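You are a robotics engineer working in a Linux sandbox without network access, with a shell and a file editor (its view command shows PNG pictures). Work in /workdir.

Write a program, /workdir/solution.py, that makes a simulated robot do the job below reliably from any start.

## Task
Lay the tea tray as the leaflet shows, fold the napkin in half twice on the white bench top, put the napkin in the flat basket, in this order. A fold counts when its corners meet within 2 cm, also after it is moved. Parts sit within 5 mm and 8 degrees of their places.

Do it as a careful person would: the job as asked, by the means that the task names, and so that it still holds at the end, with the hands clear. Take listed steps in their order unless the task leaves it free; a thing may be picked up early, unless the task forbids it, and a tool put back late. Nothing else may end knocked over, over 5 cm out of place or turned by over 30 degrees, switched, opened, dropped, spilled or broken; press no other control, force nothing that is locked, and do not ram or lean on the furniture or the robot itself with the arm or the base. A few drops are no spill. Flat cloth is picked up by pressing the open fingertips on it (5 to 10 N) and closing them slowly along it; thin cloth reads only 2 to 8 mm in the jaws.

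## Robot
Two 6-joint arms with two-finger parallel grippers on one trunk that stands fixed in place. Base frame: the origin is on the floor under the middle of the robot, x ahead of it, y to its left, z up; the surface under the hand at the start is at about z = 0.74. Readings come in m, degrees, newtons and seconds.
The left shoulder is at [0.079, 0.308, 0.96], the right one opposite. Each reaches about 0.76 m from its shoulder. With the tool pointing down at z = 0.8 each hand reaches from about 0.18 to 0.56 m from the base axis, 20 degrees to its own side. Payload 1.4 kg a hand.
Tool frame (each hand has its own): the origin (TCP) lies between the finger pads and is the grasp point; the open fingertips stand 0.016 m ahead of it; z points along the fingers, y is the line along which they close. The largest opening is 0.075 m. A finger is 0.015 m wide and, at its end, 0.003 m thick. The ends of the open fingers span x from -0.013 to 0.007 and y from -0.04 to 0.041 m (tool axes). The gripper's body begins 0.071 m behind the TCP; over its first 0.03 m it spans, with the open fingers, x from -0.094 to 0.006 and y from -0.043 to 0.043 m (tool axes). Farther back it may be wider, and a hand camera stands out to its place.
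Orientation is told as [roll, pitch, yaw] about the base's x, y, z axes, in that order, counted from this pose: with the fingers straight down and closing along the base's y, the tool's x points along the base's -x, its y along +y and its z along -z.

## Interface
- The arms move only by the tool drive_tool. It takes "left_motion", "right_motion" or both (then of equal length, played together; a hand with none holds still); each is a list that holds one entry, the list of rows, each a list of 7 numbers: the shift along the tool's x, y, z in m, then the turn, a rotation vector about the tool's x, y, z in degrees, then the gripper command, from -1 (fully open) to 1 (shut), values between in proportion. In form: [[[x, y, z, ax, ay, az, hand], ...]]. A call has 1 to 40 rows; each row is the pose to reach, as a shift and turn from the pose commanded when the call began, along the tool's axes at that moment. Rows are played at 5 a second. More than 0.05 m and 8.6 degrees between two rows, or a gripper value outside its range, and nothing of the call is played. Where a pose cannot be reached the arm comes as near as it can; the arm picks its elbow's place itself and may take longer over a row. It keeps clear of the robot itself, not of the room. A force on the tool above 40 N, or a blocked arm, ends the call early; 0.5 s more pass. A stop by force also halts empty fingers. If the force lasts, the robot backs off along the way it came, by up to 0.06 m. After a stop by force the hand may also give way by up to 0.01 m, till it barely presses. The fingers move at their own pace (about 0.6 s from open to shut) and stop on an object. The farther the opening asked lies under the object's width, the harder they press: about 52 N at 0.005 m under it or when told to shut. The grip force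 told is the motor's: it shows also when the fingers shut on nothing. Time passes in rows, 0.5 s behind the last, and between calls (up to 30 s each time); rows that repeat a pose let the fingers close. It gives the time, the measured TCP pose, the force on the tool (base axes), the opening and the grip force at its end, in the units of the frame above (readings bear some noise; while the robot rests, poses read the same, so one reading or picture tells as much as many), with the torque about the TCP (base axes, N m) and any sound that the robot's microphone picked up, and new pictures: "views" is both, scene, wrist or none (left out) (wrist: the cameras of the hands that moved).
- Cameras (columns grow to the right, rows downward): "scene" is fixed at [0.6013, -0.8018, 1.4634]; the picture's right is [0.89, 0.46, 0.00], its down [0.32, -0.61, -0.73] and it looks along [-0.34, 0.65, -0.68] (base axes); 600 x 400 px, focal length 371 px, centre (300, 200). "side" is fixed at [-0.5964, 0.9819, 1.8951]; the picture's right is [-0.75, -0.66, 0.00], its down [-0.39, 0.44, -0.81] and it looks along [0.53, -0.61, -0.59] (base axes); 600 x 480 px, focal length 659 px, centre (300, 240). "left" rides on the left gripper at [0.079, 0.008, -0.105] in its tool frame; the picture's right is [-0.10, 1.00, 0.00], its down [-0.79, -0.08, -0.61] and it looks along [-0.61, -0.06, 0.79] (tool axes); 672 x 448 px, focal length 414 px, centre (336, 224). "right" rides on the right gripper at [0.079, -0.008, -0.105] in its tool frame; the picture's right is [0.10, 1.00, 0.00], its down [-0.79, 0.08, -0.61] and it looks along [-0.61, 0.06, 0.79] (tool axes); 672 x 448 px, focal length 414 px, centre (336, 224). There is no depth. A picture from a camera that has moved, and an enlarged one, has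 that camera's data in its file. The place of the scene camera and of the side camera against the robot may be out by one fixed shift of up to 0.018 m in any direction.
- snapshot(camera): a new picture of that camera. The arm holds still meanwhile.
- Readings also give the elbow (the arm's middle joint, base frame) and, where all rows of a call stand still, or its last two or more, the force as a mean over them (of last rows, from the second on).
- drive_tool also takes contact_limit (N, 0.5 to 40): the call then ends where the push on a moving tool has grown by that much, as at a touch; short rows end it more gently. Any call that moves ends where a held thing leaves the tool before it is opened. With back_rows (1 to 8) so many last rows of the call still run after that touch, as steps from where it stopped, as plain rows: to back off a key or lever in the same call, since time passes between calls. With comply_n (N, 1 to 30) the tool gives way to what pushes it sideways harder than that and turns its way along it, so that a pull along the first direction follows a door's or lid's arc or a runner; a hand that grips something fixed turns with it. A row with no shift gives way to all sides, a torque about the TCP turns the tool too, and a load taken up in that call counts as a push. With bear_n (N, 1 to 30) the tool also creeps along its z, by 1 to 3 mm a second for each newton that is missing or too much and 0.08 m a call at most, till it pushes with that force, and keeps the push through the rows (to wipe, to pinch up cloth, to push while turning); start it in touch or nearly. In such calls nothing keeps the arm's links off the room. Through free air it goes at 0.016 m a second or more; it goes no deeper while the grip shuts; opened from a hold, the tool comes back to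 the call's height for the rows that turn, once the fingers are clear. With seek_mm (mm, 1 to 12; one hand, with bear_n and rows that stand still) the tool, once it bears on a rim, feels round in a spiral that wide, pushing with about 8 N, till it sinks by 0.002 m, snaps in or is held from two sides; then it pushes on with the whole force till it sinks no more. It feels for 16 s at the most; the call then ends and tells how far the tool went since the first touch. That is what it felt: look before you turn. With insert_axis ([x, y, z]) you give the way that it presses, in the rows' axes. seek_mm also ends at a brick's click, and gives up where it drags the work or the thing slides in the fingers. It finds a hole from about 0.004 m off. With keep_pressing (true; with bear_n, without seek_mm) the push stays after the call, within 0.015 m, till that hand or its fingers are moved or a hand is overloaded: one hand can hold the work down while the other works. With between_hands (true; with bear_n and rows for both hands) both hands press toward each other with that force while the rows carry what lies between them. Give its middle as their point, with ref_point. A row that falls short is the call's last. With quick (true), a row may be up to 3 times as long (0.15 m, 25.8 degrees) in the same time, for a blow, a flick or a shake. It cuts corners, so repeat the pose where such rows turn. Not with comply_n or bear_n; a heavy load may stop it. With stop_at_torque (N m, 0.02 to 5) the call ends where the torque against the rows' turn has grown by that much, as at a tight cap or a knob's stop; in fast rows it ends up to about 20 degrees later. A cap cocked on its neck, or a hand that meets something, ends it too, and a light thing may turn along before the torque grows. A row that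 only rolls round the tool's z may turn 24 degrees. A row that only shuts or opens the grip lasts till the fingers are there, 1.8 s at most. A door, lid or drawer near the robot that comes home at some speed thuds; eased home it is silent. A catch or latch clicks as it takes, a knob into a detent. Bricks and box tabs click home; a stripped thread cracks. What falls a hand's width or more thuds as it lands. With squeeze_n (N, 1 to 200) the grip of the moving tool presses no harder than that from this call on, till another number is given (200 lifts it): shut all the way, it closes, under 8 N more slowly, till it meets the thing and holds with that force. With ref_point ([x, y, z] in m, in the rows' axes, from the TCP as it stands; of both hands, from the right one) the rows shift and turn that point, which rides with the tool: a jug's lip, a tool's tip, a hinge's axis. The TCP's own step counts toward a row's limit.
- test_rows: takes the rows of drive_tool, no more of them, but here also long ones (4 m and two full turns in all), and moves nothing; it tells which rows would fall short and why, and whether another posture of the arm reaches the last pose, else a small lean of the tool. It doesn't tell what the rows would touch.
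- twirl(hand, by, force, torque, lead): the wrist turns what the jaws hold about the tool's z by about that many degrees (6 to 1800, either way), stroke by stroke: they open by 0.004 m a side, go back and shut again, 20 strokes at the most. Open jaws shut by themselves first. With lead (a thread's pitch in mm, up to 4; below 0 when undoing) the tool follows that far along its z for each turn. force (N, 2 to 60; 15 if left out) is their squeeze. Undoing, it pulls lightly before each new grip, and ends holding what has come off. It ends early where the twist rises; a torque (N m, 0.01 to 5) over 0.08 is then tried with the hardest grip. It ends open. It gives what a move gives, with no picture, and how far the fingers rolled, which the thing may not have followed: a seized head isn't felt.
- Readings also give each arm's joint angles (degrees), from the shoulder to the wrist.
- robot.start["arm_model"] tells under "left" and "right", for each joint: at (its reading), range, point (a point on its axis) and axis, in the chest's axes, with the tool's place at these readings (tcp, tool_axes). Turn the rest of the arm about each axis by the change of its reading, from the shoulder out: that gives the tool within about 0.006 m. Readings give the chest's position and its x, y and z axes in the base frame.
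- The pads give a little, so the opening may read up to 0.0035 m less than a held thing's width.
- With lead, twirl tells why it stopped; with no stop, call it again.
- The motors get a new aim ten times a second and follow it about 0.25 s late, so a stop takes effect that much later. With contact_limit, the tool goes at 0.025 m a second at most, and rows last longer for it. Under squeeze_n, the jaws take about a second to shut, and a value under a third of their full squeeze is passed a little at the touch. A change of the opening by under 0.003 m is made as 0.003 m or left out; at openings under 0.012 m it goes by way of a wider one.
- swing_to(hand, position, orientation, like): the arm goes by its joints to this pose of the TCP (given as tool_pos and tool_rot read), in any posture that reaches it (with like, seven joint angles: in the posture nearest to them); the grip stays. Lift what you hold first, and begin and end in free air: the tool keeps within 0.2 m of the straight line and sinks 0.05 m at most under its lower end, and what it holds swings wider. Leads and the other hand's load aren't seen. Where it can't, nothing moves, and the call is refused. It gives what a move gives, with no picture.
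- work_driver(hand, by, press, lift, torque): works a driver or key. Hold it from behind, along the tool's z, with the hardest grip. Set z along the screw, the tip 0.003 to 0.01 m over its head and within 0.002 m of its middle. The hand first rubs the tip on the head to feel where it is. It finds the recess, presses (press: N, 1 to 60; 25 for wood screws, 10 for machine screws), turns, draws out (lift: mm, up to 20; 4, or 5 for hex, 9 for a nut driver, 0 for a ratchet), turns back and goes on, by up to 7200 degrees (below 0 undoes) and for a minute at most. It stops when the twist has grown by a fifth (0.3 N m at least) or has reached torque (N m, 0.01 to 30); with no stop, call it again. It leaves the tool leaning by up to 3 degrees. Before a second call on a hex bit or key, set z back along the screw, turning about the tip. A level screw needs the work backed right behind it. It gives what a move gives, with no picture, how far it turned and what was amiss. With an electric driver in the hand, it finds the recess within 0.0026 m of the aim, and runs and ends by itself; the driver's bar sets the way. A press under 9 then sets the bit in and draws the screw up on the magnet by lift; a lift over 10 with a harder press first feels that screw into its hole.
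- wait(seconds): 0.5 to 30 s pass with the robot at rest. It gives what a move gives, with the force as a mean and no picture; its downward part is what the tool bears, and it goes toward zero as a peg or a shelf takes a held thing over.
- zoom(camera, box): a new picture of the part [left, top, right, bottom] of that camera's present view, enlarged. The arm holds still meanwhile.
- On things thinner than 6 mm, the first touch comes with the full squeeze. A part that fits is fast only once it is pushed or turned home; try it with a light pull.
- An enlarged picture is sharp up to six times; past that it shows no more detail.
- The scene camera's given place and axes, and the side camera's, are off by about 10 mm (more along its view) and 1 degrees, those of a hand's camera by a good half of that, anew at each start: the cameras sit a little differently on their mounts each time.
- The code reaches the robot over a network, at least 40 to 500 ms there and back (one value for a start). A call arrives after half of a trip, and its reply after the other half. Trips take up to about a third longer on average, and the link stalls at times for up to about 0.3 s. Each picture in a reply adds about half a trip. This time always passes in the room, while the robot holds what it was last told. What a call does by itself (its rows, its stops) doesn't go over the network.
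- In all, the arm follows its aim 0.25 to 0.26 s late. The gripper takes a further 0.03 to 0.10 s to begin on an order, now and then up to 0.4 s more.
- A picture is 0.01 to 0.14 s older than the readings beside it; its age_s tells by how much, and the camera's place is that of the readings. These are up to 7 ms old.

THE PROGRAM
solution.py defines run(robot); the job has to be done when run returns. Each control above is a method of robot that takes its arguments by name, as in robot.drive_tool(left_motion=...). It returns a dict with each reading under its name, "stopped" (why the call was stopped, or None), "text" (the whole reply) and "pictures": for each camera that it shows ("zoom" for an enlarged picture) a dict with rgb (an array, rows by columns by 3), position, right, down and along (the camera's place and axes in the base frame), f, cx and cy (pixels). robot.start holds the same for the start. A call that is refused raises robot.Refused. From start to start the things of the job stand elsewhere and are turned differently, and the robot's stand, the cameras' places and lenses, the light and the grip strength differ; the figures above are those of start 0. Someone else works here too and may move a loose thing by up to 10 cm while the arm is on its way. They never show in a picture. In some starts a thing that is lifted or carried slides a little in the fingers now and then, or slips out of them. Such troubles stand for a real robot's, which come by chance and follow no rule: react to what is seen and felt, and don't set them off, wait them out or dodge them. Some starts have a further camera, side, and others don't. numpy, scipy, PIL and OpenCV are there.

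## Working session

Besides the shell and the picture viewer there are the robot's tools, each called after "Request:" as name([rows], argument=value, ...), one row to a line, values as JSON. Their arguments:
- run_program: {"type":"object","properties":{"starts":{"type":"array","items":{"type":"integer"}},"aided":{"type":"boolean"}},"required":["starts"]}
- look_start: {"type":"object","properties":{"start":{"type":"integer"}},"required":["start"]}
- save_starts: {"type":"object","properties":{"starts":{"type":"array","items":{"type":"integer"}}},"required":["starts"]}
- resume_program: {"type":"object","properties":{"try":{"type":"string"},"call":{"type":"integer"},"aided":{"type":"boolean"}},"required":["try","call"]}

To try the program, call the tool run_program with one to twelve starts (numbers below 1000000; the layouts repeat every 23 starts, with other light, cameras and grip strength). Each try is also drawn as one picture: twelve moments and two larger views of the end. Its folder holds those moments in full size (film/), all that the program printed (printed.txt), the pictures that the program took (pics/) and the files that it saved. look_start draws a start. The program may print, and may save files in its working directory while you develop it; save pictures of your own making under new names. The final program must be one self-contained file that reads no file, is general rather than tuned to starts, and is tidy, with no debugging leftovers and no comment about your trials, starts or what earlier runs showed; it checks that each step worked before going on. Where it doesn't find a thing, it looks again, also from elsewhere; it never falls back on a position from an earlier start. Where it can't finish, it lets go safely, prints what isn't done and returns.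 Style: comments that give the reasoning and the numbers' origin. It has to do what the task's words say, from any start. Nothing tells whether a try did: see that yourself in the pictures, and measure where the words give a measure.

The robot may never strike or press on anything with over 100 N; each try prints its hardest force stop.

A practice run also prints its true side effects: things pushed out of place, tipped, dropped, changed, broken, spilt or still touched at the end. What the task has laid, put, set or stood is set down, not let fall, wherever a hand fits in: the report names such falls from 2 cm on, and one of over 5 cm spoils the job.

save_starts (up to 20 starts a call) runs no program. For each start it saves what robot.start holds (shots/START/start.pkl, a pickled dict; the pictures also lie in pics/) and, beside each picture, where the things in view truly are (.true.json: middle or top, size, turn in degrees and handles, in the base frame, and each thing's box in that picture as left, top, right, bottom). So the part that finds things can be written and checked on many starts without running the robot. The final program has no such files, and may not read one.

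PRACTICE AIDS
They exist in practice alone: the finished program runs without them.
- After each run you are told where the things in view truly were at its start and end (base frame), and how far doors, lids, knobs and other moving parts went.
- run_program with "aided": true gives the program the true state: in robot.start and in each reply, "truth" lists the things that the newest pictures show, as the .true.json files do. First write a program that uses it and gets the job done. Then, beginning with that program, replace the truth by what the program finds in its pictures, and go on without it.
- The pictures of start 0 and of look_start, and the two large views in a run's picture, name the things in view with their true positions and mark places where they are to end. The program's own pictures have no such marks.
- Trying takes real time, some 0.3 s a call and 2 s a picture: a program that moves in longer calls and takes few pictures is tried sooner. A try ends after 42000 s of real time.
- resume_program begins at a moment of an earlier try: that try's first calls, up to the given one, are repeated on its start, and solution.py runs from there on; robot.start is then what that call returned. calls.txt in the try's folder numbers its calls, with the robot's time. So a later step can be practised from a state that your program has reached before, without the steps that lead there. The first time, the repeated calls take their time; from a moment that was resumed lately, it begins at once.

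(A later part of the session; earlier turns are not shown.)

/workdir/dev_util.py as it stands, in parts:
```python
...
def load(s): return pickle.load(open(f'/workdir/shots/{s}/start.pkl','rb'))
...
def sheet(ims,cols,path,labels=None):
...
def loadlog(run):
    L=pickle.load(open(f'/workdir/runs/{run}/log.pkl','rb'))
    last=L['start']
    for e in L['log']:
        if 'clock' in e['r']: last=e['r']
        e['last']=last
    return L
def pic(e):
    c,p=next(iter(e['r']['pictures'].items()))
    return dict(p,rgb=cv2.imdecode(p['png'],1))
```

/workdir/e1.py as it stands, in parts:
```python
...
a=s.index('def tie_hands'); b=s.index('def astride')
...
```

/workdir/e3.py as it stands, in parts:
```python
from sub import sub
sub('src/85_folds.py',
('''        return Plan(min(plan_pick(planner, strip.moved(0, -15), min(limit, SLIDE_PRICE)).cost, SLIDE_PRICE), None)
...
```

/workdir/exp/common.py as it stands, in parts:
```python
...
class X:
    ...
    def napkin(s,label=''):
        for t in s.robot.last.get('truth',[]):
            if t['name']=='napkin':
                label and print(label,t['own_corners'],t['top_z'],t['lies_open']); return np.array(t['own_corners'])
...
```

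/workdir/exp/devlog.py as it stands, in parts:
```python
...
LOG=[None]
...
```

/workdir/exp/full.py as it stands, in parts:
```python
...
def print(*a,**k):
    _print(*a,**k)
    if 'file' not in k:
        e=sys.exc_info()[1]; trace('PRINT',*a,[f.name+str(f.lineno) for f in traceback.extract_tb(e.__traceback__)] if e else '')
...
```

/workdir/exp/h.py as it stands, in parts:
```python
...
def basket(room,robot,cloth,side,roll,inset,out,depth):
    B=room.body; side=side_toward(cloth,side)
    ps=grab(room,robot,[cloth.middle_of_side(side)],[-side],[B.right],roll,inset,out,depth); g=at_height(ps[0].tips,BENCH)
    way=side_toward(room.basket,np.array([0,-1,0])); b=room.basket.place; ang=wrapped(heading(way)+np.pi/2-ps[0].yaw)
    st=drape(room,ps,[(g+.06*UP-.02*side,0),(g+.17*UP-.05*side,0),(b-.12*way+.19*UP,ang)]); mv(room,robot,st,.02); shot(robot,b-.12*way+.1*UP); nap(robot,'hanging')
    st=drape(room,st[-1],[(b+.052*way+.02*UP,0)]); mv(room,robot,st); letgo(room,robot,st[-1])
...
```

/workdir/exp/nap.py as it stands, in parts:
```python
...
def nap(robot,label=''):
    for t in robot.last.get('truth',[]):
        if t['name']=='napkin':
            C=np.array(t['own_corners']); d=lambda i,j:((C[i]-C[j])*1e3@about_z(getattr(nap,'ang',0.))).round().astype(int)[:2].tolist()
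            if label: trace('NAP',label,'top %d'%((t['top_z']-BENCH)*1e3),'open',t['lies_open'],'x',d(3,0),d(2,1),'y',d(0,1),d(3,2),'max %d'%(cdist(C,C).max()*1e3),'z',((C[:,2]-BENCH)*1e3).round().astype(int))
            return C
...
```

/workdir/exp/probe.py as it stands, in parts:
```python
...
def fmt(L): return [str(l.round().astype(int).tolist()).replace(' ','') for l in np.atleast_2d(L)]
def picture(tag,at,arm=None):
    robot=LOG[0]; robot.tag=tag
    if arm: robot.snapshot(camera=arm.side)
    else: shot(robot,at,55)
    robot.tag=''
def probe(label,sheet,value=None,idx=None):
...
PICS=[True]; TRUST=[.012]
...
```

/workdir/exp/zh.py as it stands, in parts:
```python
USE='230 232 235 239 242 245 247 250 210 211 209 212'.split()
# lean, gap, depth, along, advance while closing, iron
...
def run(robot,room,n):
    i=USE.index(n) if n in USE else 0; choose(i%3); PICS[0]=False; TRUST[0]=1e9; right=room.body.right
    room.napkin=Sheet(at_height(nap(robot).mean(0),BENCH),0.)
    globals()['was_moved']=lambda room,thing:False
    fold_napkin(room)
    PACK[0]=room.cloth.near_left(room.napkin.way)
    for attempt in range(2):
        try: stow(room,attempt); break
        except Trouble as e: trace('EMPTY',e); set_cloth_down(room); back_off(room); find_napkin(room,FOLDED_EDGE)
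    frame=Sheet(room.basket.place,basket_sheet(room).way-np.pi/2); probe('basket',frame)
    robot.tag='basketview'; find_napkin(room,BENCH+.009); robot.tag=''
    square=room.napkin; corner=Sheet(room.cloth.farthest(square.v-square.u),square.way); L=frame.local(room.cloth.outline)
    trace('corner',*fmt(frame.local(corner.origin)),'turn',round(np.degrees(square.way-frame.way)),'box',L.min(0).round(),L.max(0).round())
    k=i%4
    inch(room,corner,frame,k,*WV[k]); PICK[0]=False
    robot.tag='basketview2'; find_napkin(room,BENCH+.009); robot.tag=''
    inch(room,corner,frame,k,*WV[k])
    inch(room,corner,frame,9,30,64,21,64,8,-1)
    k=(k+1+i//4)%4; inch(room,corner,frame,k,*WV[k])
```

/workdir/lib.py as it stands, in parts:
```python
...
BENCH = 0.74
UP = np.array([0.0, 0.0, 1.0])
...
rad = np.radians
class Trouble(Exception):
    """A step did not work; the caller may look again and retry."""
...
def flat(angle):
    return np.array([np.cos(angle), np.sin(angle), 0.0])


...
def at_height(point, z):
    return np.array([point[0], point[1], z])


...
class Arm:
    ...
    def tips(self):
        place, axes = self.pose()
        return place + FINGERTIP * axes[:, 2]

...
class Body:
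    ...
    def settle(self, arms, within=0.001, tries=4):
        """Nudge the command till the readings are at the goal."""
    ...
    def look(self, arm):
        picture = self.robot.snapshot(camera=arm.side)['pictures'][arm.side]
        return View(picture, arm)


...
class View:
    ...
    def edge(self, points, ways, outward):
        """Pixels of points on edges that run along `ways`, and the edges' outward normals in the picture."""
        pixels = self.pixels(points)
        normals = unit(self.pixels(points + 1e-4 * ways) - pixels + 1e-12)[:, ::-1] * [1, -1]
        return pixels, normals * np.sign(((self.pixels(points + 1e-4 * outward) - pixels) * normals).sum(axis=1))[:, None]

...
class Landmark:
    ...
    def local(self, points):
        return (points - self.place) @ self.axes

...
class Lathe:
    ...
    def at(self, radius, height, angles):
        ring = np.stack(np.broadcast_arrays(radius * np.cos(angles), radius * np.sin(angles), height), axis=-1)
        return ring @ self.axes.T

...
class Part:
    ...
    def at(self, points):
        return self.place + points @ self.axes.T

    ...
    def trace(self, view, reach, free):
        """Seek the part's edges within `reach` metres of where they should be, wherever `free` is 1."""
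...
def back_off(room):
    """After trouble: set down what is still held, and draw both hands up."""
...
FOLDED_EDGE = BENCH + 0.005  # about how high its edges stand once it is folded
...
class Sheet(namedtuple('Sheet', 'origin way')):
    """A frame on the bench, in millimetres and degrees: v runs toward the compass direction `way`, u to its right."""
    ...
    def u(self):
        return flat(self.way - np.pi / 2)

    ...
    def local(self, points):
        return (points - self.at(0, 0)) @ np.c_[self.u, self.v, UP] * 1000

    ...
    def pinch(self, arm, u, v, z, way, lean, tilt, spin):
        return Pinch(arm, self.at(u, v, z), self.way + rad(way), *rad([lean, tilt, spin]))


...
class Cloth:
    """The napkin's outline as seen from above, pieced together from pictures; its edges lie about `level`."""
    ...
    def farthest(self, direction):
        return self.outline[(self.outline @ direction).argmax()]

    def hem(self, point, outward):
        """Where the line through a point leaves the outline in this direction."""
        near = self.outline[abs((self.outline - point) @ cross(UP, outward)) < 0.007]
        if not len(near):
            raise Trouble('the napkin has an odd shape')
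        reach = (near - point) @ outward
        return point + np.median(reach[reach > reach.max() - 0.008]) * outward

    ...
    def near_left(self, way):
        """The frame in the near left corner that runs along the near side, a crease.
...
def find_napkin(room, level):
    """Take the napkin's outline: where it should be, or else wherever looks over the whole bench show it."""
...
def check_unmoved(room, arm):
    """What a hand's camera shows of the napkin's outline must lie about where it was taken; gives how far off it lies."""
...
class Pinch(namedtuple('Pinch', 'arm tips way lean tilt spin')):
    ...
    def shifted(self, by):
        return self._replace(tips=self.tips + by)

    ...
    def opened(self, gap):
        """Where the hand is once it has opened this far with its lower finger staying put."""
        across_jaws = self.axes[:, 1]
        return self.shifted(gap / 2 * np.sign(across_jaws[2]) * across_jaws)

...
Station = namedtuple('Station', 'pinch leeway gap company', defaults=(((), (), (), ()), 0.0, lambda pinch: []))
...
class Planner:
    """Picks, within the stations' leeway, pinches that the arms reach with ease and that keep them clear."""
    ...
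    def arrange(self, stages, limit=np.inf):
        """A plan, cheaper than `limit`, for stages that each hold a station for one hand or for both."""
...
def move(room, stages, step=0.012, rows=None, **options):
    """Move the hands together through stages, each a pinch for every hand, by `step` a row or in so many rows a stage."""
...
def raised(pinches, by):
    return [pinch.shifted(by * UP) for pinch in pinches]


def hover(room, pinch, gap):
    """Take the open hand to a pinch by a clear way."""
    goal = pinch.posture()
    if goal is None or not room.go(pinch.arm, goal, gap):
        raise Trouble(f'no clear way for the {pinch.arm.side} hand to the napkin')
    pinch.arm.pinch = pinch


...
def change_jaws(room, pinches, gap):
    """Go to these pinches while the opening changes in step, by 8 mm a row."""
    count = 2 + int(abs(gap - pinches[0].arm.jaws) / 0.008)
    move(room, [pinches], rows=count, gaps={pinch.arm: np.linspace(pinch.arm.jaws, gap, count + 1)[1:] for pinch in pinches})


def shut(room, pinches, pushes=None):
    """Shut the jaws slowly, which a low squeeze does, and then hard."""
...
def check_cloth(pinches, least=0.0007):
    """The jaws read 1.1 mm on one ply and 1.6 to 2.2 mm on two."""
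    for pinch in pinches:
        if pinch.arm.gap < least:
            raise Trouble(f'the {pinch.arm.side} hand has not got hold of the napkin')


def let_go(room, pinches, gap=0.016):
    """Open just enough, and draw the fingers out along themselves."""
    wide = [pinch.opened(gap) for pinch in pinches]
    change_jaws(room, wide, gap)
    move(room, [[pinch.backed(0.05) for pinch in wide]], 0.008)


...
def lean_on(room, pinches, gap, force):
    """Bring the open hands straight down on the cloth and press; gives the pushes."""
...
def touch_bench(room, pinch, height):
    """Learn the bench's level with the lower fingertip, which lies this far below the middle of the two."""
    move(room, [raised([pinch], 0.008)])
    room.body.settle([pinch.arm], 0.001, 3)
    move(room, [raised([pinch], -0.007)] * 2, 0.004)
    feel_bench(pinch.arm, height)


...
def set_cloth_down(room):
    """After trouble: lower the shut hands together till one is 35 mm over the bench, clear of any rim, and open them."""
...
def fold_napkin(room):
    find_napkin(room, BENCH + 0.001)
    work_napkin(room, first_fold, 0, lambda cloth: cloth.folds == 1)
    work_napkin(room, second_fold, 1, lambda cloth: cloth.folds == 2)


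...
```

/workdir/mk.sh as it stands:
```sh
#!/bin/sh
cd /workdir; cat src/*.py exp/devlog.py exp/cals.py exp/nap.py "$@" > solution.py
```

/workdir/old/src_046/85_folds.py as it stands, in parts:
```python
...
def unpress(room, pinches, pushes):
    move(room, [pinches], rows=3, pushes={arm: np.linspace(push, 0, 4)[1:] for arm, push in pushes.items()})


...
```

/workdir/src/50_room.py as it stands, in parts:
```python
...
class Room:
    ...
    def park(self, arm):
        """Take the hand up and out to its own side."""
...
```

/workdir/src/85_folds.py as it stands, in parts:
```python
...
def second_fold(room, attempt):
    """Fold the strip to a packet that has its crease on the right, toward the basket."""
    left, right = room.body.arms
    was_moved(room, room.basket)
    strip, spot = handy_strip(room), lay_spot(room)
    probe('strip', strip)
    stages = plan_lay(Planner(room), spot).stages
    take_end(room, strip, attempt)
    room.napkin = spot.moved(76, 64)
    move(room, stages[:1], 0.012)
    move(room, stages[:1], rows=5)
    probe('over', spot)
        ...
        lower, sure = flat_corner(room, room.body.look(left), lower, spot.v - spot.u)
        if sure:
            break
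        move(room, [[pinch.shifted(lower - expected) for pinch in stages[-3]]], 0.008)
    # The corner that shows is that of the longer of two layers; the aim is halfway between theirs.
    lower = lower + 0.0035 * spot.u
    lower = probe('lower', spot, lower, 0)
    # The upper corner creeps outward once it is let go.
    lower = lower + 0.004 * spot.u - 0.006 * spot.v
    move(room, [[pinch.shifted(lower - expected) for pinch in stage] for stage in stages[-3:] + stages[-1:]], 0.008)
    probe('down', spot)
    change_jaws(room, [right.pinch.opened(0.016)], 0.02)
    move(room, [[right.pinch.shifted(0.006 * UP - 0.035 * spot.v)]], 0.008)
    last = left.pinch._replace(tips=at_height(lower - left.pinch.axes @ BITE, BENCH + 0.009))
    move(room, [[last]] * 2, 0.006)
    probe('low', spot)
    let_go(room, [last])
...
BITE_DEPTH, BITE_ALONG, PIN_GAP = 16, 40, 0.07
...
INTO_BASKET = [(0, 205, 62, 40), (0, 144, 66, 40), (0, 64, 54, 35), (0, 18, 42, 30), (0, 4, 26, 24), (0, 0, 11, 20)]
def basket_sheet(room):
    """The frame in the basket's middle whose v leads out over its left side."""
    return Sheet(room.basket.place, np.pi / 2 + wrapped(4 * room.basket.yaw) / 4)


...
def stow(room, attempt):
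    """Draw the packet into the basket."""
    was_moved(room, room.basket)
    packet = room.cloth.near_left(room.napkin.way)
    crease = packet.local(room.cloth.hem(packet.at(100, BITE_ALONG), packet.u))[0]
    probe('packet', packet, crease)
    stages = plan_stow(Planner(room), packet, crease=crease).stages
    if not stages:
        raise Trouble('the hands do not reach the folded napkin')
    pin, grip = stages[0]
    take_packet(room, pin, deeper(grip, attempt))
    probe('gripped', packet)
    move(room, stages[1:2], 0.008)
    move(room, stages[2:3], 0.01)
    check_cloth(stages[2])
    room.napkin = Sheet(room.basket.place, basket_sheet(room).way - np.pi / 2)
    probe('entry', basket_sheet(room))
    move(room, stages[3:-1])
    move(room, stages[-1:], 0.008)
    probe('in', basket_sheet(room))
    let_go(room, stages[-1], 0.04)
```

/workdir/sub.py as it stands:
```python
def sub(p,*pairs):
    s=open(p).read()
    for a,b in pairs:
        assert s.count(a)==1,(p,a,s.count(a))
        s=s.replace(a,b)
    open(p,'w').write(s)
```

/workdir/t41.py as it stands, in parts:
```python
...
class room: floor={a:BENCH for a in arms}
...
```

```bash
cd /workdir; cat > t136.py <<'E'
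import json,glob,numpy as np
for s in range(0,23,2):
    for f in glob.glob(f'shots/{s}/**/*scene*.true.json',recursive=True)[:1]:
        J=json.load(open(f)); T=J if isinstance(J,list) else J.get('things',J)
        for t in T:
            if t['name']=='napkin':
                C=np.array(t['own_corners'])*1e3; m=C.mean(0); u=(C[1]+C[2]-C[0]-C[3]); u[2]=0; u/=np.linalg.norm(u); v=np.array([-u[1],u[0],0])
                print(s,round(np.degrees(np.arctan2(v[1],v[0]))),((C-m)@np.c_[u,v]).round(1).tolist())
E
python3 t136.py; for r in 047 048; do for d in runs/${r}_start*; do grep -E " strip " $d/trace.txt | head -1 | python3 -c "
import sys,re,numpy as np
for l in sys.stdin:
    v=np.array([list(map(int,m.split(','))) for m in re.findall(r'\[(-?\d+,-?\d+,-?\d+)\]',l)]); print('$d',v[0]-v[1],v[3]-v[2], 'len top',v[0,0]-v[3,0],'bot',v[1,0]-v[2,0],'v',v[:,1])"; done; done
```

```text
0 0 [[-154.5, -151.5], [148.5, -152.0], [154.0, 152.0], [-148.0, 151.5]]
2 3 [[-154.3, -152.1], [148.2, -152.1], [154.3, 152.1], [-148.2, 152.1]]
4 0 [[-154.3, -152.0], [148.8, -151.5], [154.3, 151.5], [-148.7, 152.0]]
6 -4 [[-154.4, -151.7], [147.5, -151.7], [154.4, 151.7], [-147.5, 151.7]]
8 0 [[-154.5, -151.5], [148.5, -152.0], [154.0, 152.0], [-148.0, 151.5]]
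10 0 [[-154.5, -151.5], [148.5, -152.0], [154.0, 152.0], [-148.0, 151.5]]
12 3 [[-153.9, -151.5], [148.4, -152.0], [153.9, 152.0], [-148.4, 151.5]]
14 -3 [[-154.2, -151.9], [148.3, -151.9], [154.2, 151.9], [-148.3, 151.9]]
16 0 [[-154.5, -151.5], [148.5, -152.0], [154.0, 152.0], [-148.0, 151.5]]
18 2 [[-153.8, -151.5], [148.3, -152.0], [153.9, 152.0], [-148.3, 151.5]]
20 2 [[-153.6, -152.0], [147.6, -151.0], [153.6, 151.0], [-147.5, 152.0]]
22 1 [[-154.1, -151.5], [148.0, -152.0], [154.6, 152.0], [-148.5, 151.5]]
runs/047_start211 [4 2 1] [ 4 -4  1] len top 301 bot 301 v [158 156 148 144]
runs/047_start236 [4 4 1] [ 4 -1  1] len top 298 bot 298 v [148 144 140 139]
runs/047_start239 [2 3 1] [ 4 -5  1] len top 299 bot 301 v [154 151 150 145]
runs/047_start245 [3 6 1] [ 4 -5  1] len top 300 bot 301 v [140 134 149 144]
runs/047_start247 [2 3 1] [ 4 -4  1] len top 301 bot 303 v [155 152 151 147]
runs/047_start248 [3 3 1] [ 5 -5  1] len top 301 bot 303 v [148 145 148 143]
runs/047_start251 [3 4 1] [ 5 -2  1] len top 302 bot 304 v [150 146 144 142]
runs/047_start252 [4 3 1] [ 4 -4  1] len top 301 bot 301 v [157 154 152 148]
runs/047_start254 [3 3 1] [ 3 -3  1] len top 303 bot 303 v [153 150 151 148]
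runs/047_start256 [3 3 1] [ 5 -2  1] len top 302 bot 304 v [150 147 143 141]
runs/047_start261 [4 2 1] [ 4 -8  1] len top 302 bot 302 v [156 154 154 146]
runs/047_start263 [3 5 1] [ 4 -3  1] len top 302 bot 303 v [154 149 147 144]
runs/048_start209 [3 5 1] [ 3 -2  1] len top 303 bot 303 v [149 144 147 145]
runs/048_start210 [4 1 1] [ 5 -3  1] len top 301 bot 302 v [158 157 149 146]
runs/048_start211 [3 4 1] [ 4 -3  1] len top 303 bot 304 v [152 148 145 142]
runs/048_start212 [2 6 1] [ 4 -4  1] len top 300 bot 302 v [152 146 149 145]
runs/048_start230 [2 4 1] [ 2 -7  1] len top 302 bot 302 v [158 154 155 148]
runs/048_start232 [2 4 1] [ 3 -4  1] len top 301 bot 302 v [152 148 148 144]
runs/048_start235 [2 5 1] [ 3 -4  1] len top 301 bot 302 v [153 148 148 144]
runs/048_start239 [3 3 1] [ 5 -4  1] len top 301 bot 303 v [155 152 150 146]
runs/048_start242 [2 6 1] [ 4 -5  1] len top 302 bot 304 v [150 144 150 145]
runs/048_start245 [5 4 1] [ 4 -5  1] len top 302 bot 301 v [148 144 150 145]
runs/048_start247 [2 3 1] [ 4 -7  1] len top 301 bot 303 v [151 148 152 145]
runs/048_start250 [3 4 1] [ 3 -2  1] len top 302 bot 302 v [155 151 148 146]
```

```bash
cd /workdir; for s in 209 210 230 232 235 239 242 247 250; do echo == $s; sed -n '/ basket /,$p' runs/046_start$s/trace.txt | grep -E " (packet|done|travel|VARIANT) " | cut -d' ' -f2- | cut -c1-100 | awk '{printf "%s%s", $0, ($1=="done"||$1=="packet")?"\n":" | "}' | sed 's/VARIANT 0//; s/ [0-9.]* [0-9.]* *$//' | awk 'NR==1||/done/' ; done; grep -n "def stroke" -A14 -r old/src_046/*.py exp/*.py | head -30
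```

```text
== 209
 u 6 4 | packet [4,-2,-1] [-6,-2,-1] [-10,3,0] [12,1,2] at [-43,57,6] MAX 22
travel -66 40 | done [0,-2,-5] [-1,-3,-5] [-2,6,-3] [3,-1,14] at [-93,58,10] MAX 19
travel -5 37 | done [-1,-4,-5] [-1,-7,-5] [-2,3,-4] [4,8,13] at [-93,74,10] MAX 23
== 210
 uv 10 7 | packet [-2,3,-1] [-2,4,-1] [-5,0,0] [8,-7,1] at [-57,81,6] MAX 14
travel -52 27 | done [0,2,-8] [0,3,-7] [0,3,-4] [0,-7,18] at [-91,100,13] MAX 27
travel -4 0 | done [0,2,-8] [0,3,-7] [0,3,-4] [-1,-7,18] at [-91,100,13] MAX 27
== 230
 diag 3 4 | packet [3,2,-1] [-1,1,-1] [-6,2,0] [5,-5,1] at [-43,65,6] MAX 13
travel -56 34 | done [0,1,-4] [0,0,-4] [0,2,-3] [1,-4,10] at [-91,91,9] MAX 15
travel -11 14 | done [0,0,-4] [0,-1,-4] [0,2,-3] [0,-2,10] at [-91,92,9] MAX 13
== 232
 diag 3 4 | packet [10,4,-1] [-1,1,-1] [-14,0,-1] [5,-6,2] at [-32,66,6] MAX 24
travel -67 34 | done [1,6,-5] [0,0,-5] [-1,-2,-5] [0,-5,15] at [-90,88,10] MAX 22
travel -4 10 | done [1,4,-5] [1,0,-5] [-1,-1,-5] [0,-2,15] at [-90,94,10] MAX 20
== 235
 uv 3 4 | packet [-1,-4,-1] [-7,-4,-1] [-15,4,0] [23,3,1] at [-43,75,6] MAX 37
travel -74 16 | done [-1,-6,-8] [-1,-4,-5] [-1,5,-1] [3,4,15] at [-99,65,13] MAX 25
travel 1 25 | done [-3,-5,-6] [-2,-3,-5] [-3,5,-1] [8,4,12] at [-97,91,11] MAX 23
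== 239
 uv 3 4 | packet [-3,-4,-1] [-8,-3,0] [-12,7,1] [23,-1,1] at [-39,86,6] MAX 36
travel -78 9 | done [-1,-5,-6] [-1,-3,-5] [-1,8,-3] [4,-1,15] at [-101,70,11] MAX 21
travel -4 31 | done [-2,-2,-5] [-2,-3,-4] [-2,2,-3] [5,2,13] at [-100,99,10] MAX 19
== 242
 diag 10 4 | packet [0,2,-1] [-4,2,0] [-11,2,0] [15,-6,2] at [-47,82,6] MAX 27
travel -69 25 | done [-2,0,-7] [-1,1,-6] [-1,3,-4] [4,-4,16] at [-103,88,12] MAX 23
travel -2 17 | done [-3,0,-6] [-2,0,-5] [-2,2,-4] [7,-2,14] at [-102,100,11] MAX 21
== 247
 diag 3 7 | packet [0,-2,-1] [-8,-7,-1] [-15,4,-1] [23,5,2] at [-48,60,6] MAX 38
travel -70 28 | done [-3,-3,-5] [-3,-10,-4] [-3,6,-3] [10,6,11] at [-104,81,9] MAX 24
travel -2 9 | done [-3,-3,-5] [-3,-10,-4] [-3,6,-3] [10,6,11] at [-104,81,9] MAX 24
== 250
 diag 3 7 | packet [-3,-4,-1] [-8,-1,-1] [-14,6,0] [24,-1,2] at [-56,79,6] MAX 38
travel -62 16 | done [-3,-6,-6] [-2,-1,-6] [-3,6,-4] [9,2,16] at [-106,81,11] MAX 26
travel 3 11 | done [-4,-7,-5] [-3,-2,-5] [-4,5,-3] [11,3,12] at [-105,91,10] MAX 24
old/src_046/85_folds.py:320:def stroke(room, start, ways, force):
old/src_046/85_folds.py-321-    """Draw the shut fingertips over the cloth, pressing on it."""
old/src_046/85_folds.py-322-    arm, pushes = start.arm, lean_on(room, [start], 0.0, force)
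old/src_046/85_folds.py-323-    probe('down', PROBE[0])
old/src_046/85_folds.py-324-    for way in ways:
old/src_046/85_folds.py-325-        aim = end = start.shifted(way)
old/src_046/85_folds.py-326-        # Friction bends the soft wrist back, so the aim is led on till the fingertips are there.
old/src_046/85_folds.py-327-        for _ in range(3):
old/src_046/85_folds.py-328-            move(room, [[aim]], 0.005, pushes=pushes)
old/src_046/85_folds.py-329-            lag = at_height(end.tips - arm.tips(), 0)
old/src_046/85_folds.py-330-            trace('lag', lag * 1e3, arm.force)
old/src_046/85_folds.py-331-            if np.linalg.norm(lag) < 0.002:
old/src_046/85_folds.py-332-                break
old/src_046/85_folds.py-333-            aim = aim.shifted(lag)
old/src_046/85_folds.py-334-        probe('low', PROBE[0])
```

```bash
cd /workdir; cat t134.py; ls runs/043_start101 runs/048_start230; python3 - <<'E'
import pickle
for r in ('043_start101','048_start230','045_start230'):
    L=pickle.load(open(f'/workdir/runs/{r}/log.pkl','rb'))
    print(r,L.keys() if isinstance(L,dict) else type(L))
E
cat exp/devlog.py
```

```text
import sys
from dev_util import *
# t134.py cols RUN/start/tag[/k]  crops round the napkin
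cols=int(sys.argv[1]); ims=[];lab=[]
for spec in sys.argv[2:]:
    run,s,tag,*k=spec.split('/'); L=loadlog(f'{run}_start{s}')
    es=[e for e in L['log'] if e['r'].get('pictures') and e.get('tag')==tag]
    if not es: continue
    e=es[int(k[0]) if k else 0]; im=pic(e)['rgb'][::-1,::-1]
    f=im.astype(float); red=((f[...,0]>1.7*f[...,1])&(f[...,0]>1.5*f[...,2])&(f[...,0]>40)&(f[...,2]>.8*f[...,1])).astype(np.uint8)
    red=cv2.morphologyEx(red,cv2.MORPH_CLOSE,np.ones((15,15))); k,lb,st,c=cv2.connectedComponentsWithStats(red)
    i=1+st[1:,4].argmax(); x,y,w,h=st[i,:4]; m=max(w,h)//2+20; cx,cy=x+w//2,y+h//2
    im=cv2.getRectSubPix(np.ascontiguousarray(im),(2*m,2*m),(float(cx),float(cy)))
    im=(255*(np.clip(im/np.percentile(im,97),0,1))**.7).astype(np.uint8)
    ims.append(cv2.resize(im,(440,440),interpolation=cv2.INTER_CUBIC)); lab.append(f"{s} {tag}")
sheet(ims,cols,'v/a.png',lab)
runs/043_start101:
calls.txt
film
film.png
log.pkl
pics
printed.txt
solution.py
trace.txt

runs/048_start230:
calls.txt
film
film.png
log.pkl
pics
printed.txt
solution.py
trace.txt
043_start101 dict_keys(['start', 'log', 'cal', 'marks'])
048_start230 dict_keys(['start', 'log', 'cal', 'marks'])
045_start230 dict_keys(['start', 'log', 'cal', 'marks'])
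import pickle, time
class Logged:
    """dev only: records every call"""
    def __init__(s,robot):
        s.__dict__.update(r=robot,start=robot.start,Refused=robot.Refused,log=[],tag='',last=robot.start,truth={})
    def __getattr__(s,n):
        f=getattr(s.r,n)
        def call(**k):
            r=f(**k)
            if 'clock' in r: s.last=r
            rec={a:b for a,b in r.items() if a!='pictures'}
            rec['pictures']={c:dict({a:b for a,b in p.items() if a!='rgb'},png=cv2.imencode('.png',np.asarray(p['rgb']))[1]) for c,p in r.get('pictures',{}).items()}
            s.log.append(dict(n=len(s.log)+1,call=n,args=k,tag=s.tag,r=rec))
            room=globals().get('ROOM',[None])[0]
            if room and n=='snapshot': s.log[-1]['state']=dict(parts=[(p.kind.name,p.place,p.axes) for p in room.parts],shift=[a.shift for a in room.body.arms],white=[a.white for a in room.body.arms],marks=[t and (*t.place[:2],t.yaw) for t in (room.tray,room.basket)])
            return r
        return call
    def extra(s): return [l for l in s.last['text'].split('\n') if not l.startswith(('left_','right_','chest','clock','left joints','right joints'))]
    def save(s,**k): pickle.dump(dict(start=s.start,log=s.log,**k),open('log.pkl','wb'))
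LOG=[None]
def trace(*a):
    r=LOG[0]; print(len(r.log) if r else '',*[np.array2string(x,precision=3,suppress_small=True,separator=',').replace(' ','') if isinstance(x,np.ndarray) else x for x in a],file=TRACE)
    if r and a[0] in('HOP',): r.tag=a[1]
import sys,io
TRACE=open('trace.txt','w',buffering=1)

def save_room(robot,room):
    robot.save(cal={a.side:(a.offset,a.shift,a.mount,a.mount_axes) for a in room.body.arms},marks=[t and (*t.place[:2],t.yaw) for t in (room.tray,room.basket)])
```

```bash
cd /workdir; python3 - <<'E'
from dev_util import *
ims=[];lab=[]
for s in (101,111,112):
    L=loadlog(f'043_start{s}')
    for tag in ('above','slid','closing','shut'):
        es=[e for e in L['log'] if e['r'].get('pictures') and e.get('tag')==tag]
        im=pic(es[0])['rgb']
        im=(255*(np.clip(im/np.percentile(im,97),0,1))**.6).astype(np.uint8)
        ims.append(cv2.resize(im[60:,80:600],(468,350))); lab.append(f'{s} {tag}')
sheet(ims,4,'v/a.png',lab)
E
```

```text
(no output)
```

View /workdir/v/a.png

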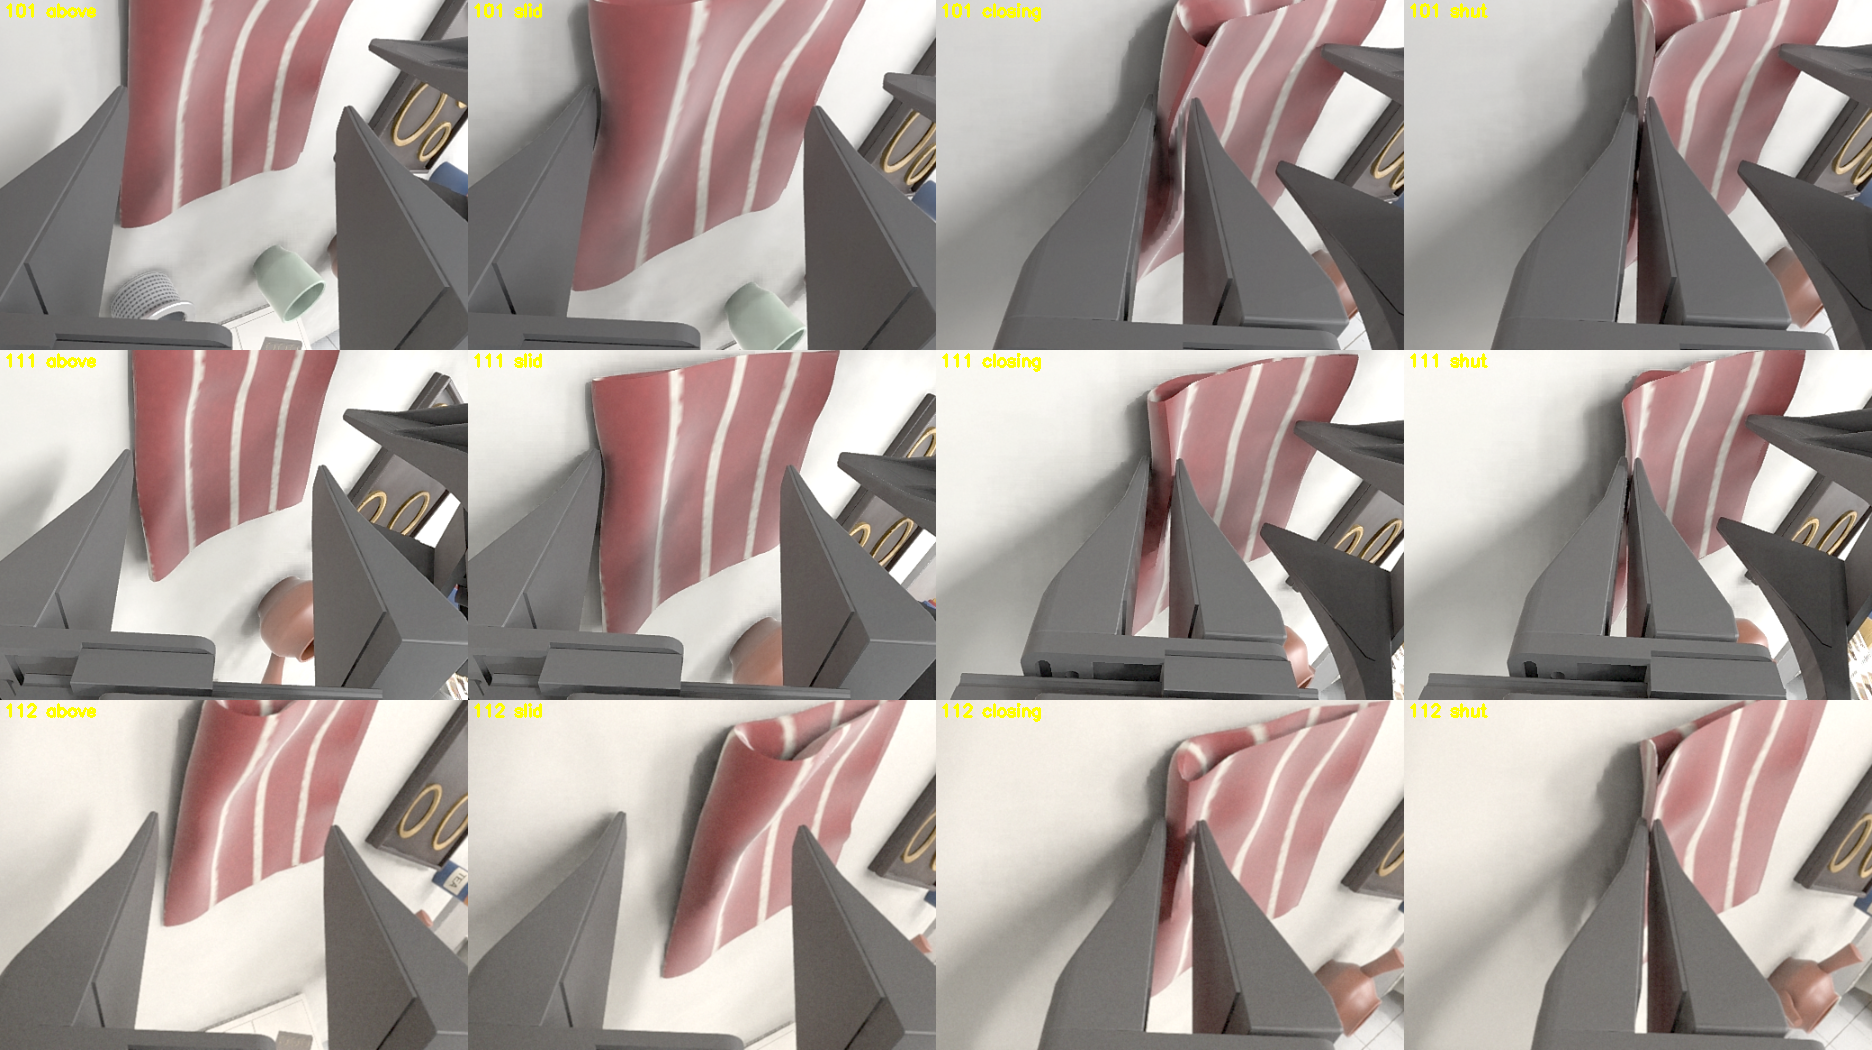

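```bash
cd /workdir
python3 - <<'E'
from sub import sub
sub('src/85_folds.py',("lower = lower + 0.004 * spot.u - 0.006 * spot.v","lower = lower + 0.002 * spot.u - 0.008 * spot.v"))
E
cat > exp/zi.py <<'E'
USE='230 232 235 239 242 245 247 250 210 211 209 212'.split()
# lean, gap, depth beyond the foot, along, advance
SV=[(55,50,2,45,8),(55,50,8,45,8),(55,50,6,45,17),(55,50,5,45,0)]
# A inside outline, along from far hem, gap, force, diagonal
WV=[(4,28,45,8,0),(4,28,45,4,0),(7,0,55,8,1),(4,70,60,8,0),(4,28,32,8,0),(4,28,64,12,0)]
def choose(k):
    global S_LEAN,S_GAP,S_DEPTH,BITE_DEPTH,BITE_ALONG,S_ADV,SLANT
    S_LEAN,S_GAP,S_DEPTH,BITE_ALONG,S_ADV=SV[k]; BITE_DEPTH=14
    SLANT=round(.85*np.degrees(np.arctan2(76-BITE_ALONG,76-BITE_DEPTH))); trace('VARIANT',k,*SV[k])
def lane(room):
    square = basket_sheet(room)
    return Sheet(square.at(BITE_ALONG - 81, BITE_DEPTH - 76), square.way - rad(SLANT))
def closing(grip,gap): return grip.opened(gap).shifted(-S_ADV/1e3*min(gap/.034,1)*flat(grip.way))
def scoop_company(grip):
    beside=grip.opened(S_GAP/1e3).shifted(-.038*flat(grip.way))
    return [closing(grip,S_GAP/1e3), beside, beside.shifted(0.04 * UP)]
def plan_stow(planner, packet, limit=np.inf, crease=152):
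    (left, right), way_in, leeway = planner.gauges, lane(planner.room), ((), (-10, 10), (10, 20, -10, -20), ())
    grip = packet.pinch(right, crease - BITE_DEPTH, BITE_ALONG, 1, 90, S_LEAN, 0, 90)
    stages = [[Station(grip, ((-12,), (-5,-10), (10, -10, -20), ()), S_GAP/1e3, scoop_company)],
              [Station(grip.shifted(0.008 * packet.u + 0.021 * UP)._replace(lean=rad(46)), leeway)]]
    stages += [[Station(way_in.pinch(right, u, v, z, SLANT, lean, 0, 90), leeway)] for u, v, z, lean in INTO_BASKET]
    return planner.arrange(stages, limit)
def take_packet(room, packet, grip, attempt):
    left, right = room.body.arms; gap=S_GAP/1e3
    under, beside, above = scoop_company(grip)
    room.park(left)
    hover(room, above, gap)
    check_unmoved(room, right)
    touch_bench(room, beside, beside.tips[2] - grip.tips[2])
    move(room, [raised([beside], 0.005)], 0.005); room.body.settle([right], 0.001, 2)
    LOG[0].tag='foot'; view=room.body.look(right); LOG[0].tag=''
    foot=Cloth(room,[view],BENCH+.001).hem(at_height(grip.tips-.02*packet.u,BENCH),packet.u)
    C=nap(LOG[0])[ORDER]
    trace('foot',round(packet.local(foot)[0]-packet.local(C[0])[0]),'from crease',round(packet.local(foot)[0]-packet.local(grip.tips)[0]-BITE_DEPTH),'pose',np.degrees([grip.way-packet.way,grip.lean,grip.tilt]).round())
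    grip=grip._replace(tips=at_height(foot-(S_DEPTH+3*attempt)/1e3*packet.u,grip.tips[2]))
    move(room, [raised([closing(grip,gap)], 0.001)], 0.005)
    room.body.settle([right], 0.001, 2); probe('down',packet); picture('slid',None,right)
    for g in (.034,.022,.012):
        change_jaws(room,[closing(grip,g)],g)
        if g==.022: room.body.settle([right], 0.001, 1); picture('closing',None,right)
    probe('low',packet)
    shut(room, [grip]); picture('shut',None,right)
    trace('tips',*fmt(packet.local(right.tips())-packet.local(grip.tips)))
    check_cloth([grip])
    return grip
def stow(room, attempt):
    packet = room.cloth.near_left(room.napkin.way)
    crease = packet.local(room.cloth.hem(packet.at(100, BITE_ALONG), packet.u))[0]
    probe('packet', packet, crease)
    stages = plan_stow(Planner(room), packet, crease=crease).stages
    if not stages:
        raise Trouble('the hands do not reach the folded napkin')
    take_packet(room, packet, stages[0][0], attempt)
    probe('gripped', packet)
    move(room, stages[1:2], 0.008)
    move(room, stages[2:3], 0.01)
    check_cloth(stages[2])
    room.napkin = Sheet(room.basket.place, basket_sheet(room).way - np.pi / 2)
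    probe('entry', basket_sheet(room))
    move(room, stages[3:-1])
    move(room, stages[-1:], 0.008)
    probe('in', basket_sheet(room))
    let_go(room, stages[-1], 0.04)
def tuck(room,frame,k):
    A,along,gap,force,diag=WV[k]; right=room.body.right
    LOG[0].tag='basketview'; find_napkin(room,BENCH+.007); LOG[0].tag=''
    square=room.napkin; tip=room.cloth.farthest(square.v-square.u)
    if diag: edge=Sheet(tip,square.way-rad(35))
    else: edge=Sheet(room.cloth.hem(tip+.03*square.u-along/1e3*square.v,-square.u),square.way)
    L=edge.local(nap(LOG[0])[ORDER]); e=L[3,0]-L[:3,0].min(); by=max(e,7)
    trace('WORM',k,*WV[k],'e',round(e),'hem',*fmt(frame.local(edge.origin)),'truth',*fmt(L[:,:2]),'turn',round(np.degrees(square.way-frame.way)))
    st=Station(edge.pinch(right,A+gap/2,0,6,0,0,0,0),((),(10,-10,20),(),()),gap/1e3,lambda p:raised([p],.05))
    plan=Planner(room).arrange([[st]])
    if not plan.stages: trace('no plan'); return
    start=plan.stages[0][0]
    pushes=lean_on(room,[start],gap/1e3,force); p0=right.tips(); probe('down',frame); picture('tuck0',None,right)
    n=int(by/3.4)
    move(room,[[start.shifted(-by/2e3*edge.u)]],rows=n,gaps={right:np.linspace(gap,gap-by,n+1)[1:]/1e3},pushes=pushes)
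    move(room,[[right.pinch]],rows=2,pushes=pushes)
    trace('went',round(by),*fmt(edge.local(right.tips())-edge.local(p0)),round(right.gap*1e3,1),right.force.round(1),'off',*fmt(edge.local(p0)-edge.local(start.tips))); probe('low',frame); picture('tuck1',None,right)
    unpress(room,[right.pinch],pushes); move(room,[raised([right.pinch],.05)],.008); probe('done',frame)
@guarded
def run(robot,room,n):
    i=USE.index(n) if n in USE else 0; choose(i%4); PICS[0]=False; TRUST[0]=1e9; right=room.body.right
    room.napkin=Sheet(at_height(nap(robot).mean(0),BENCH),0.)
    globals()['was_moved']=lambda room,thing:False
    fold_napkin(room)
    for attempt in range(3):
        try: stow(room,attempt); break
        except Trouble as e: trace('EMPTY',e); set_cloth_down(room); back_off(room); find_napkin(room,FOLDED_EDGE)
    frame=Sheet(room.basket.place,basket_sheet(room).way-np.pi/2); probe('basket',frame)
    for k in (i//2,(i//2+2+i%2)%6):
        try: tuck(room,frame,k)
        except Trouble as e: trace('EMPTY',e); back_off(room)
E
./mk.sh exp/probe.py exp/zi.py; cat dr.sh; T=560 ./dr.sh 230,232,235 247,250,211 | grep -v CLASH | cut -c1-200 | tail -40
```

```text
#!/bin/bash
(timeout ${T:-400} python3 dry.py $1 > /tmp/d1 2>&1 &  timeout ${T:-400} python3 dry.py $2 > /tmp/d2 2>&1; wait); cat /tmp/d1 /tmp/d2 | cut -c1-330
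Traceback (most recent call last):
  File "<string>", line 2957, in run
  File "<string>", line 3056, in run
  File "<string>", line 3020, in stow
  File "<string>", line 2999, in take_packet
  File "<string>", line 2013, in __init__
  File "<string>", line 2013, in <genexpr>
AttributeError: 'tuple' object has no attribute 'without'
 | CRASH
 rows 635 apart 0.008 32s
247 SHEET [ 0.3  -0.04  0.74] 8 20.8 | SHEET [ 0.3  -0.09  0.74] 16 20.2 | Traceback (most recent call last):
  File "<string>", line 2957, in run
  File "<string>", line 3056, in run
  File "<string>", line 3020, in stow
  File "<string>", line 2999, in take_packet
  File "<string>", line 2013, in __init__
  File "<string>", line 2013, in <genexpr>
AttributeError: 'tuple' object has no attribute 'without'
 | CRASH
 rows 650 apart 0.01 32s
Traceback (most recent call last):
  File "<string>", line 2957, in run
  File "<string>", line 3056, in run
  File "<string>", line 3020, in stow
  File "<string>", line 2999, in take_packet
  File "<string>", line 2013, in __init__
  File "<string>", line 2013, in <genexpr>
AttributeError: 'tuple' object has no attribute 'without'
 | CRASH
 rows 646 apart 0.007 35s
Traceback (most recent call last):
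  File "<string>", line 2957, in run
  File "<string>", line 3056, in run
  File "<string>", line 3020, in stow
  File "<string>", line 2999, in take_packet
  File "<string>", line 2013, in __init__
  File "<string>", line 2013, in <genexpr>
AttributeError: 'tuple' object has no attribute 'without'
 | CRASH
 rows 791 apart 0.008 36s
```

```bash
cd /workdir; cat dry.py; cat src/25_body.py
```

```text
# dry run with an ideal napkin: dry.py 100,101 [v]
exec(open('t44.py').read().split("S={}")[0]); S={}
def trace(*a):
    if verbose or a[0] in("SHEET","GAVE UP","no plan","tilt","cost","EMPTY","travel") or 'Traceback' in str(a[0]): print(*[np.round(x,2) if isinstance(x,(float,np.ndarray)) else x for x in a],end=' | ')
def rect(sheet,us,vs):
    c=G['Cloth'].__new__(G['Cloth']); t=np.linspace(0,1,300)[:,None]; P=[sheet.at(u,v) for u,v in((us[0],vs[0]),(us[1],vs[0]),(us[1],vs[1]),(us[0],vs[1]))]
    c.outline=np.vstack([a+t*(b-a) for a,b in zip(P,P[1:]+P[:1])]); c.middle=c.outline.mean(0); c.way=sheet.way; c.size=np.array([np.ptp(us),np.ptp(vs)])/1e3; c.sure=np.ones(len(c.outline),bool); return c
def find(room,level):
    next(G['looks_at'](room,room.napkin.origin,[0],0,.38)); room.cloth=find0(room); room.napkin=room.cloth.squared(room.napkin.way)
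def find0(room):
    if 'packet' in S: return rect(S['packet'],(0,152),(0,148))
    if 'strip' in S: return rect(S['strip'],(0,304),(0,148))
    C=G['nap'](G['LOG'][0]); return rect(G['Sheet'](C.mean(0),heading(C[3]-C[0])),(-152,152),(-152,152))
def probe(label,sheet,value=None,idx=None):
    if label in('laid','slid'): S['strip']=sheet
    if label=='in': S['packet']=G['Sheet'](sheet.origin,sheet.way-np.pi/2).moved(-76,-74)
    if label=='low': S['packet']=sheet.moved(0,-10)
    return value
G.update(Body=FB,was_moved=lambda *a:False,nap=lambda r,l='',f=G['nap']:(f(r) if 'packet' not in S else np.tile(G['basket_sheet'](G['ROOM'][0]).at(60,65),(4,1))),check_unmoved=lambda *a:np.zeros(3),picture=lambda *a:None,probe=probe,find_napkin=find,raised_corner=lambda room,views,near,out:near+np.random.randn(3)*.004,flat_corner=lambda room,view,near,out:(at_height(near+np.random.randn(3)*.008,BENCH),True),
  save_room=lambda r,room: print(' rows',room.body.n,'apart',round(room.body.worst,3),'%.0fs'%(time.time()-t0)))
KEEP={k:list(G[k]) for k in('SECOND_LAY','FOLD_BACK')}
G['Room'].peer0=G['Room'].peer; G['Room'].peer=lambda s,a,spot,y,t,d: (s.peer0(a,spot,y,t,d) if d>.3 else print('peer',bool(s.peer0(a,spot,y,t,d)),end=' '))
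for n in (sys.argv[1].split(',')):
    class R: start=dict(load(int(n)%23),truth=truth(int(n)%23)); Refused=Exception; wait=lambda **k:dict(R.start,pictures={})
    for k in KEEP: G[k][:]=KEEP[k]
    G['trace']=trace; S.clear(); G['os'].getcwd=lambda:'start'+n; print(n,end=' '); t0=time.time(); G['run'](R); sys.stdout.flush()
class Body:
    """Moves the arms and takes their pictures."""

    def __init__(self, robot):
        self.robot = robot
        self.left, self.right = self.arms = Arm(robot.start, 'left'), Arm(robot.start, 'right')

    def other(self, arm):
        return self.right if arm is self.left else self.left

    def take(self, reply):
        for arm in self.arms:
            arm.read(reply)
        return reply

    def play(self, tracks, gaps=None, pushes=None, cloth=False, **options):
        """Play joint tracks ({arm: rows}) of equal length; gaps and pushes give each arm's opening and downward push.

        Limp cloth can set off the robot's slip stop while it is still held, so with `cloth` the move goes on after that.
        It also goes on where the robot, to spare its trunk, stays up to 12 mm short of a row.
        """
        count, first = len(next(iter(tracks.values()))), 0
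        plans = {arm: (track, np.broadcast_to((gaps or {}).get(arm, arm.jaws), count),
                       np.broadcast_to((pushes or {}).get(arm, 0.0), count)) for arm, track in tracks.items()}
        while first < count:
            motions = {arm.side + '_motion': arm.rows(*(column[first:first + 40] for column in plan))
                       for arm, plan in plans.items()}
            try:
                reply = self.take(self.robot.drive_tool(**motions, **options))
            except self.robot.Refused as refusal:
                reply = {'stopped': f'refused: {refusal}', 'text': ''}
            slip = cloth and re.search(r'row (\d+).*left the tool', reply['stopped'] or '')
            short = re.findall(r'(left|right) hand out of reach[^(]*?(\d+) \(.*?short by ([\d.]+) m', reply['text'])
            for side, last_row, _ in short:
                arm = getattr(self, side)
                if int(last_row) == min(40, count - first):
                    arm.aim = arm.chain(arm.q + arm.drag + arm.sag)[:2]
            first += int(slip[1]) if slip else 40
            if slip:
                for arm in tracks:
                    arm.goal, arm.aim = arm.q.copy(), arm.chain(arm.q)[:2]
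                first = min(first, count - 1)
            elif reply['stopped'] or reply['text'].count('out of reach') > sum(float(by) <= 0.012 for _, _, by in short):
                trace('STOP', reply['stopped'], short)
                for arm in tracks:
                    self.lose_aim(arm)
                return False
        return True

    @staticmethod
    def lose_aim(arm):
        """After a stop the robot's command lies about where the arm is."""
        arm.goal, arm.drag, arm.sag = arm.q.copy(), np.zeros(6), np.zeros(6)
        arm.aim = arm.chain(arm.q)[:2]

    def renew_aim(self, arm):
        """In free air, command the present pose outright, so that the command is known again."""
        place, axes = arm.chain(arm.q)[:2]
        angles = Rotation.from_matrix(axes @ FINGERS_DOWN).as_euler('xyz', degrees=True)
        self.lose_aim(arm)
        try:
            self.take(self.robot.swing_to(hand=arm.side, position=place.tolist(), orientation=angles.tolist(),
                                          like=np.insert(np.degrees(arm.q), 2, 0.0).tolist()))
        except self.robot.Refused:
            pass

    def settle(self, arms, within=0.001, tries=4):
        """Nudge the command till the readings are at the goal."""
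        for _ in range(tries):
            off = [arm for arm in arms if np.linalg.norm(arm.pose()[0] - arm.pose(arm.goal)[0]) > within]
            if not off:
                break
            for arm in off:
                arm.learn_miss()
            self.play({arm: [arm.goal] for arm in off})

    def look(self, arm):
        picture = self.robot.snapshot(camera=arm.side)['pictures'][arm.side]
        return View(picture, arm)


def filled(corners, step):
    """Joint postures with more put between them, so that no joint turns by over `step` at once."""
    return [corners[0]] + [q for a, b in zip(corners, corners[1:])
                           for q in np.linspace(a, b, 2 + int(abs(b - a).max() / step))[1:]]


def paced(arm, corners, step, sweep=rad(6.5)):
    """Rows through joint postures, at most `step` metres and `sweep` apart, easing in and out."""
    fine = np.array(filled(corners, 0.1))
    poses = [arm.pose(q) for q in fine]
    lengths = [max(np.linalg.norm(b[0] - a[0]) / step, np.linalg.norm(turn_of(b[1] @ a[1].T)) / sweep, 1e-6)
               for a, b in zip(poses, poses[1:])]
    along = np.r_[0, np.cumsum(lengths)]
    count = int(np.ceil(along[-1] + 1))
    speeds = np.minimum(1, 0.5 * np.minimum(np.arange(1, count + 1), np.arange(count, 0, -1)))
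    marks = np.cumsum(speeds) / speeds.sum() * along[-1]
    return np.array([np.interp(marks, along, column) for column in fine.T]).T


def straight(arm, start, place, axes, spacing=0.015):
    """Postures along a straight line from posture `start` to a pose, or None."""
    p, r = arm.pose(start)
    swing = turn_of(axes @ r.T)
    count = int(max(np.linalg.norm(place - p) / spacing, np.linalg.norm(swing) / 0.12)) + 1
    track = [start]
    for t in np.arange(1, count + 1) / count:
        track.append(arm.solve(p + t * (place - p), turn(t * swing) @ r, track[-1]))
        if track[-1] is None:
            return None
    return track
```

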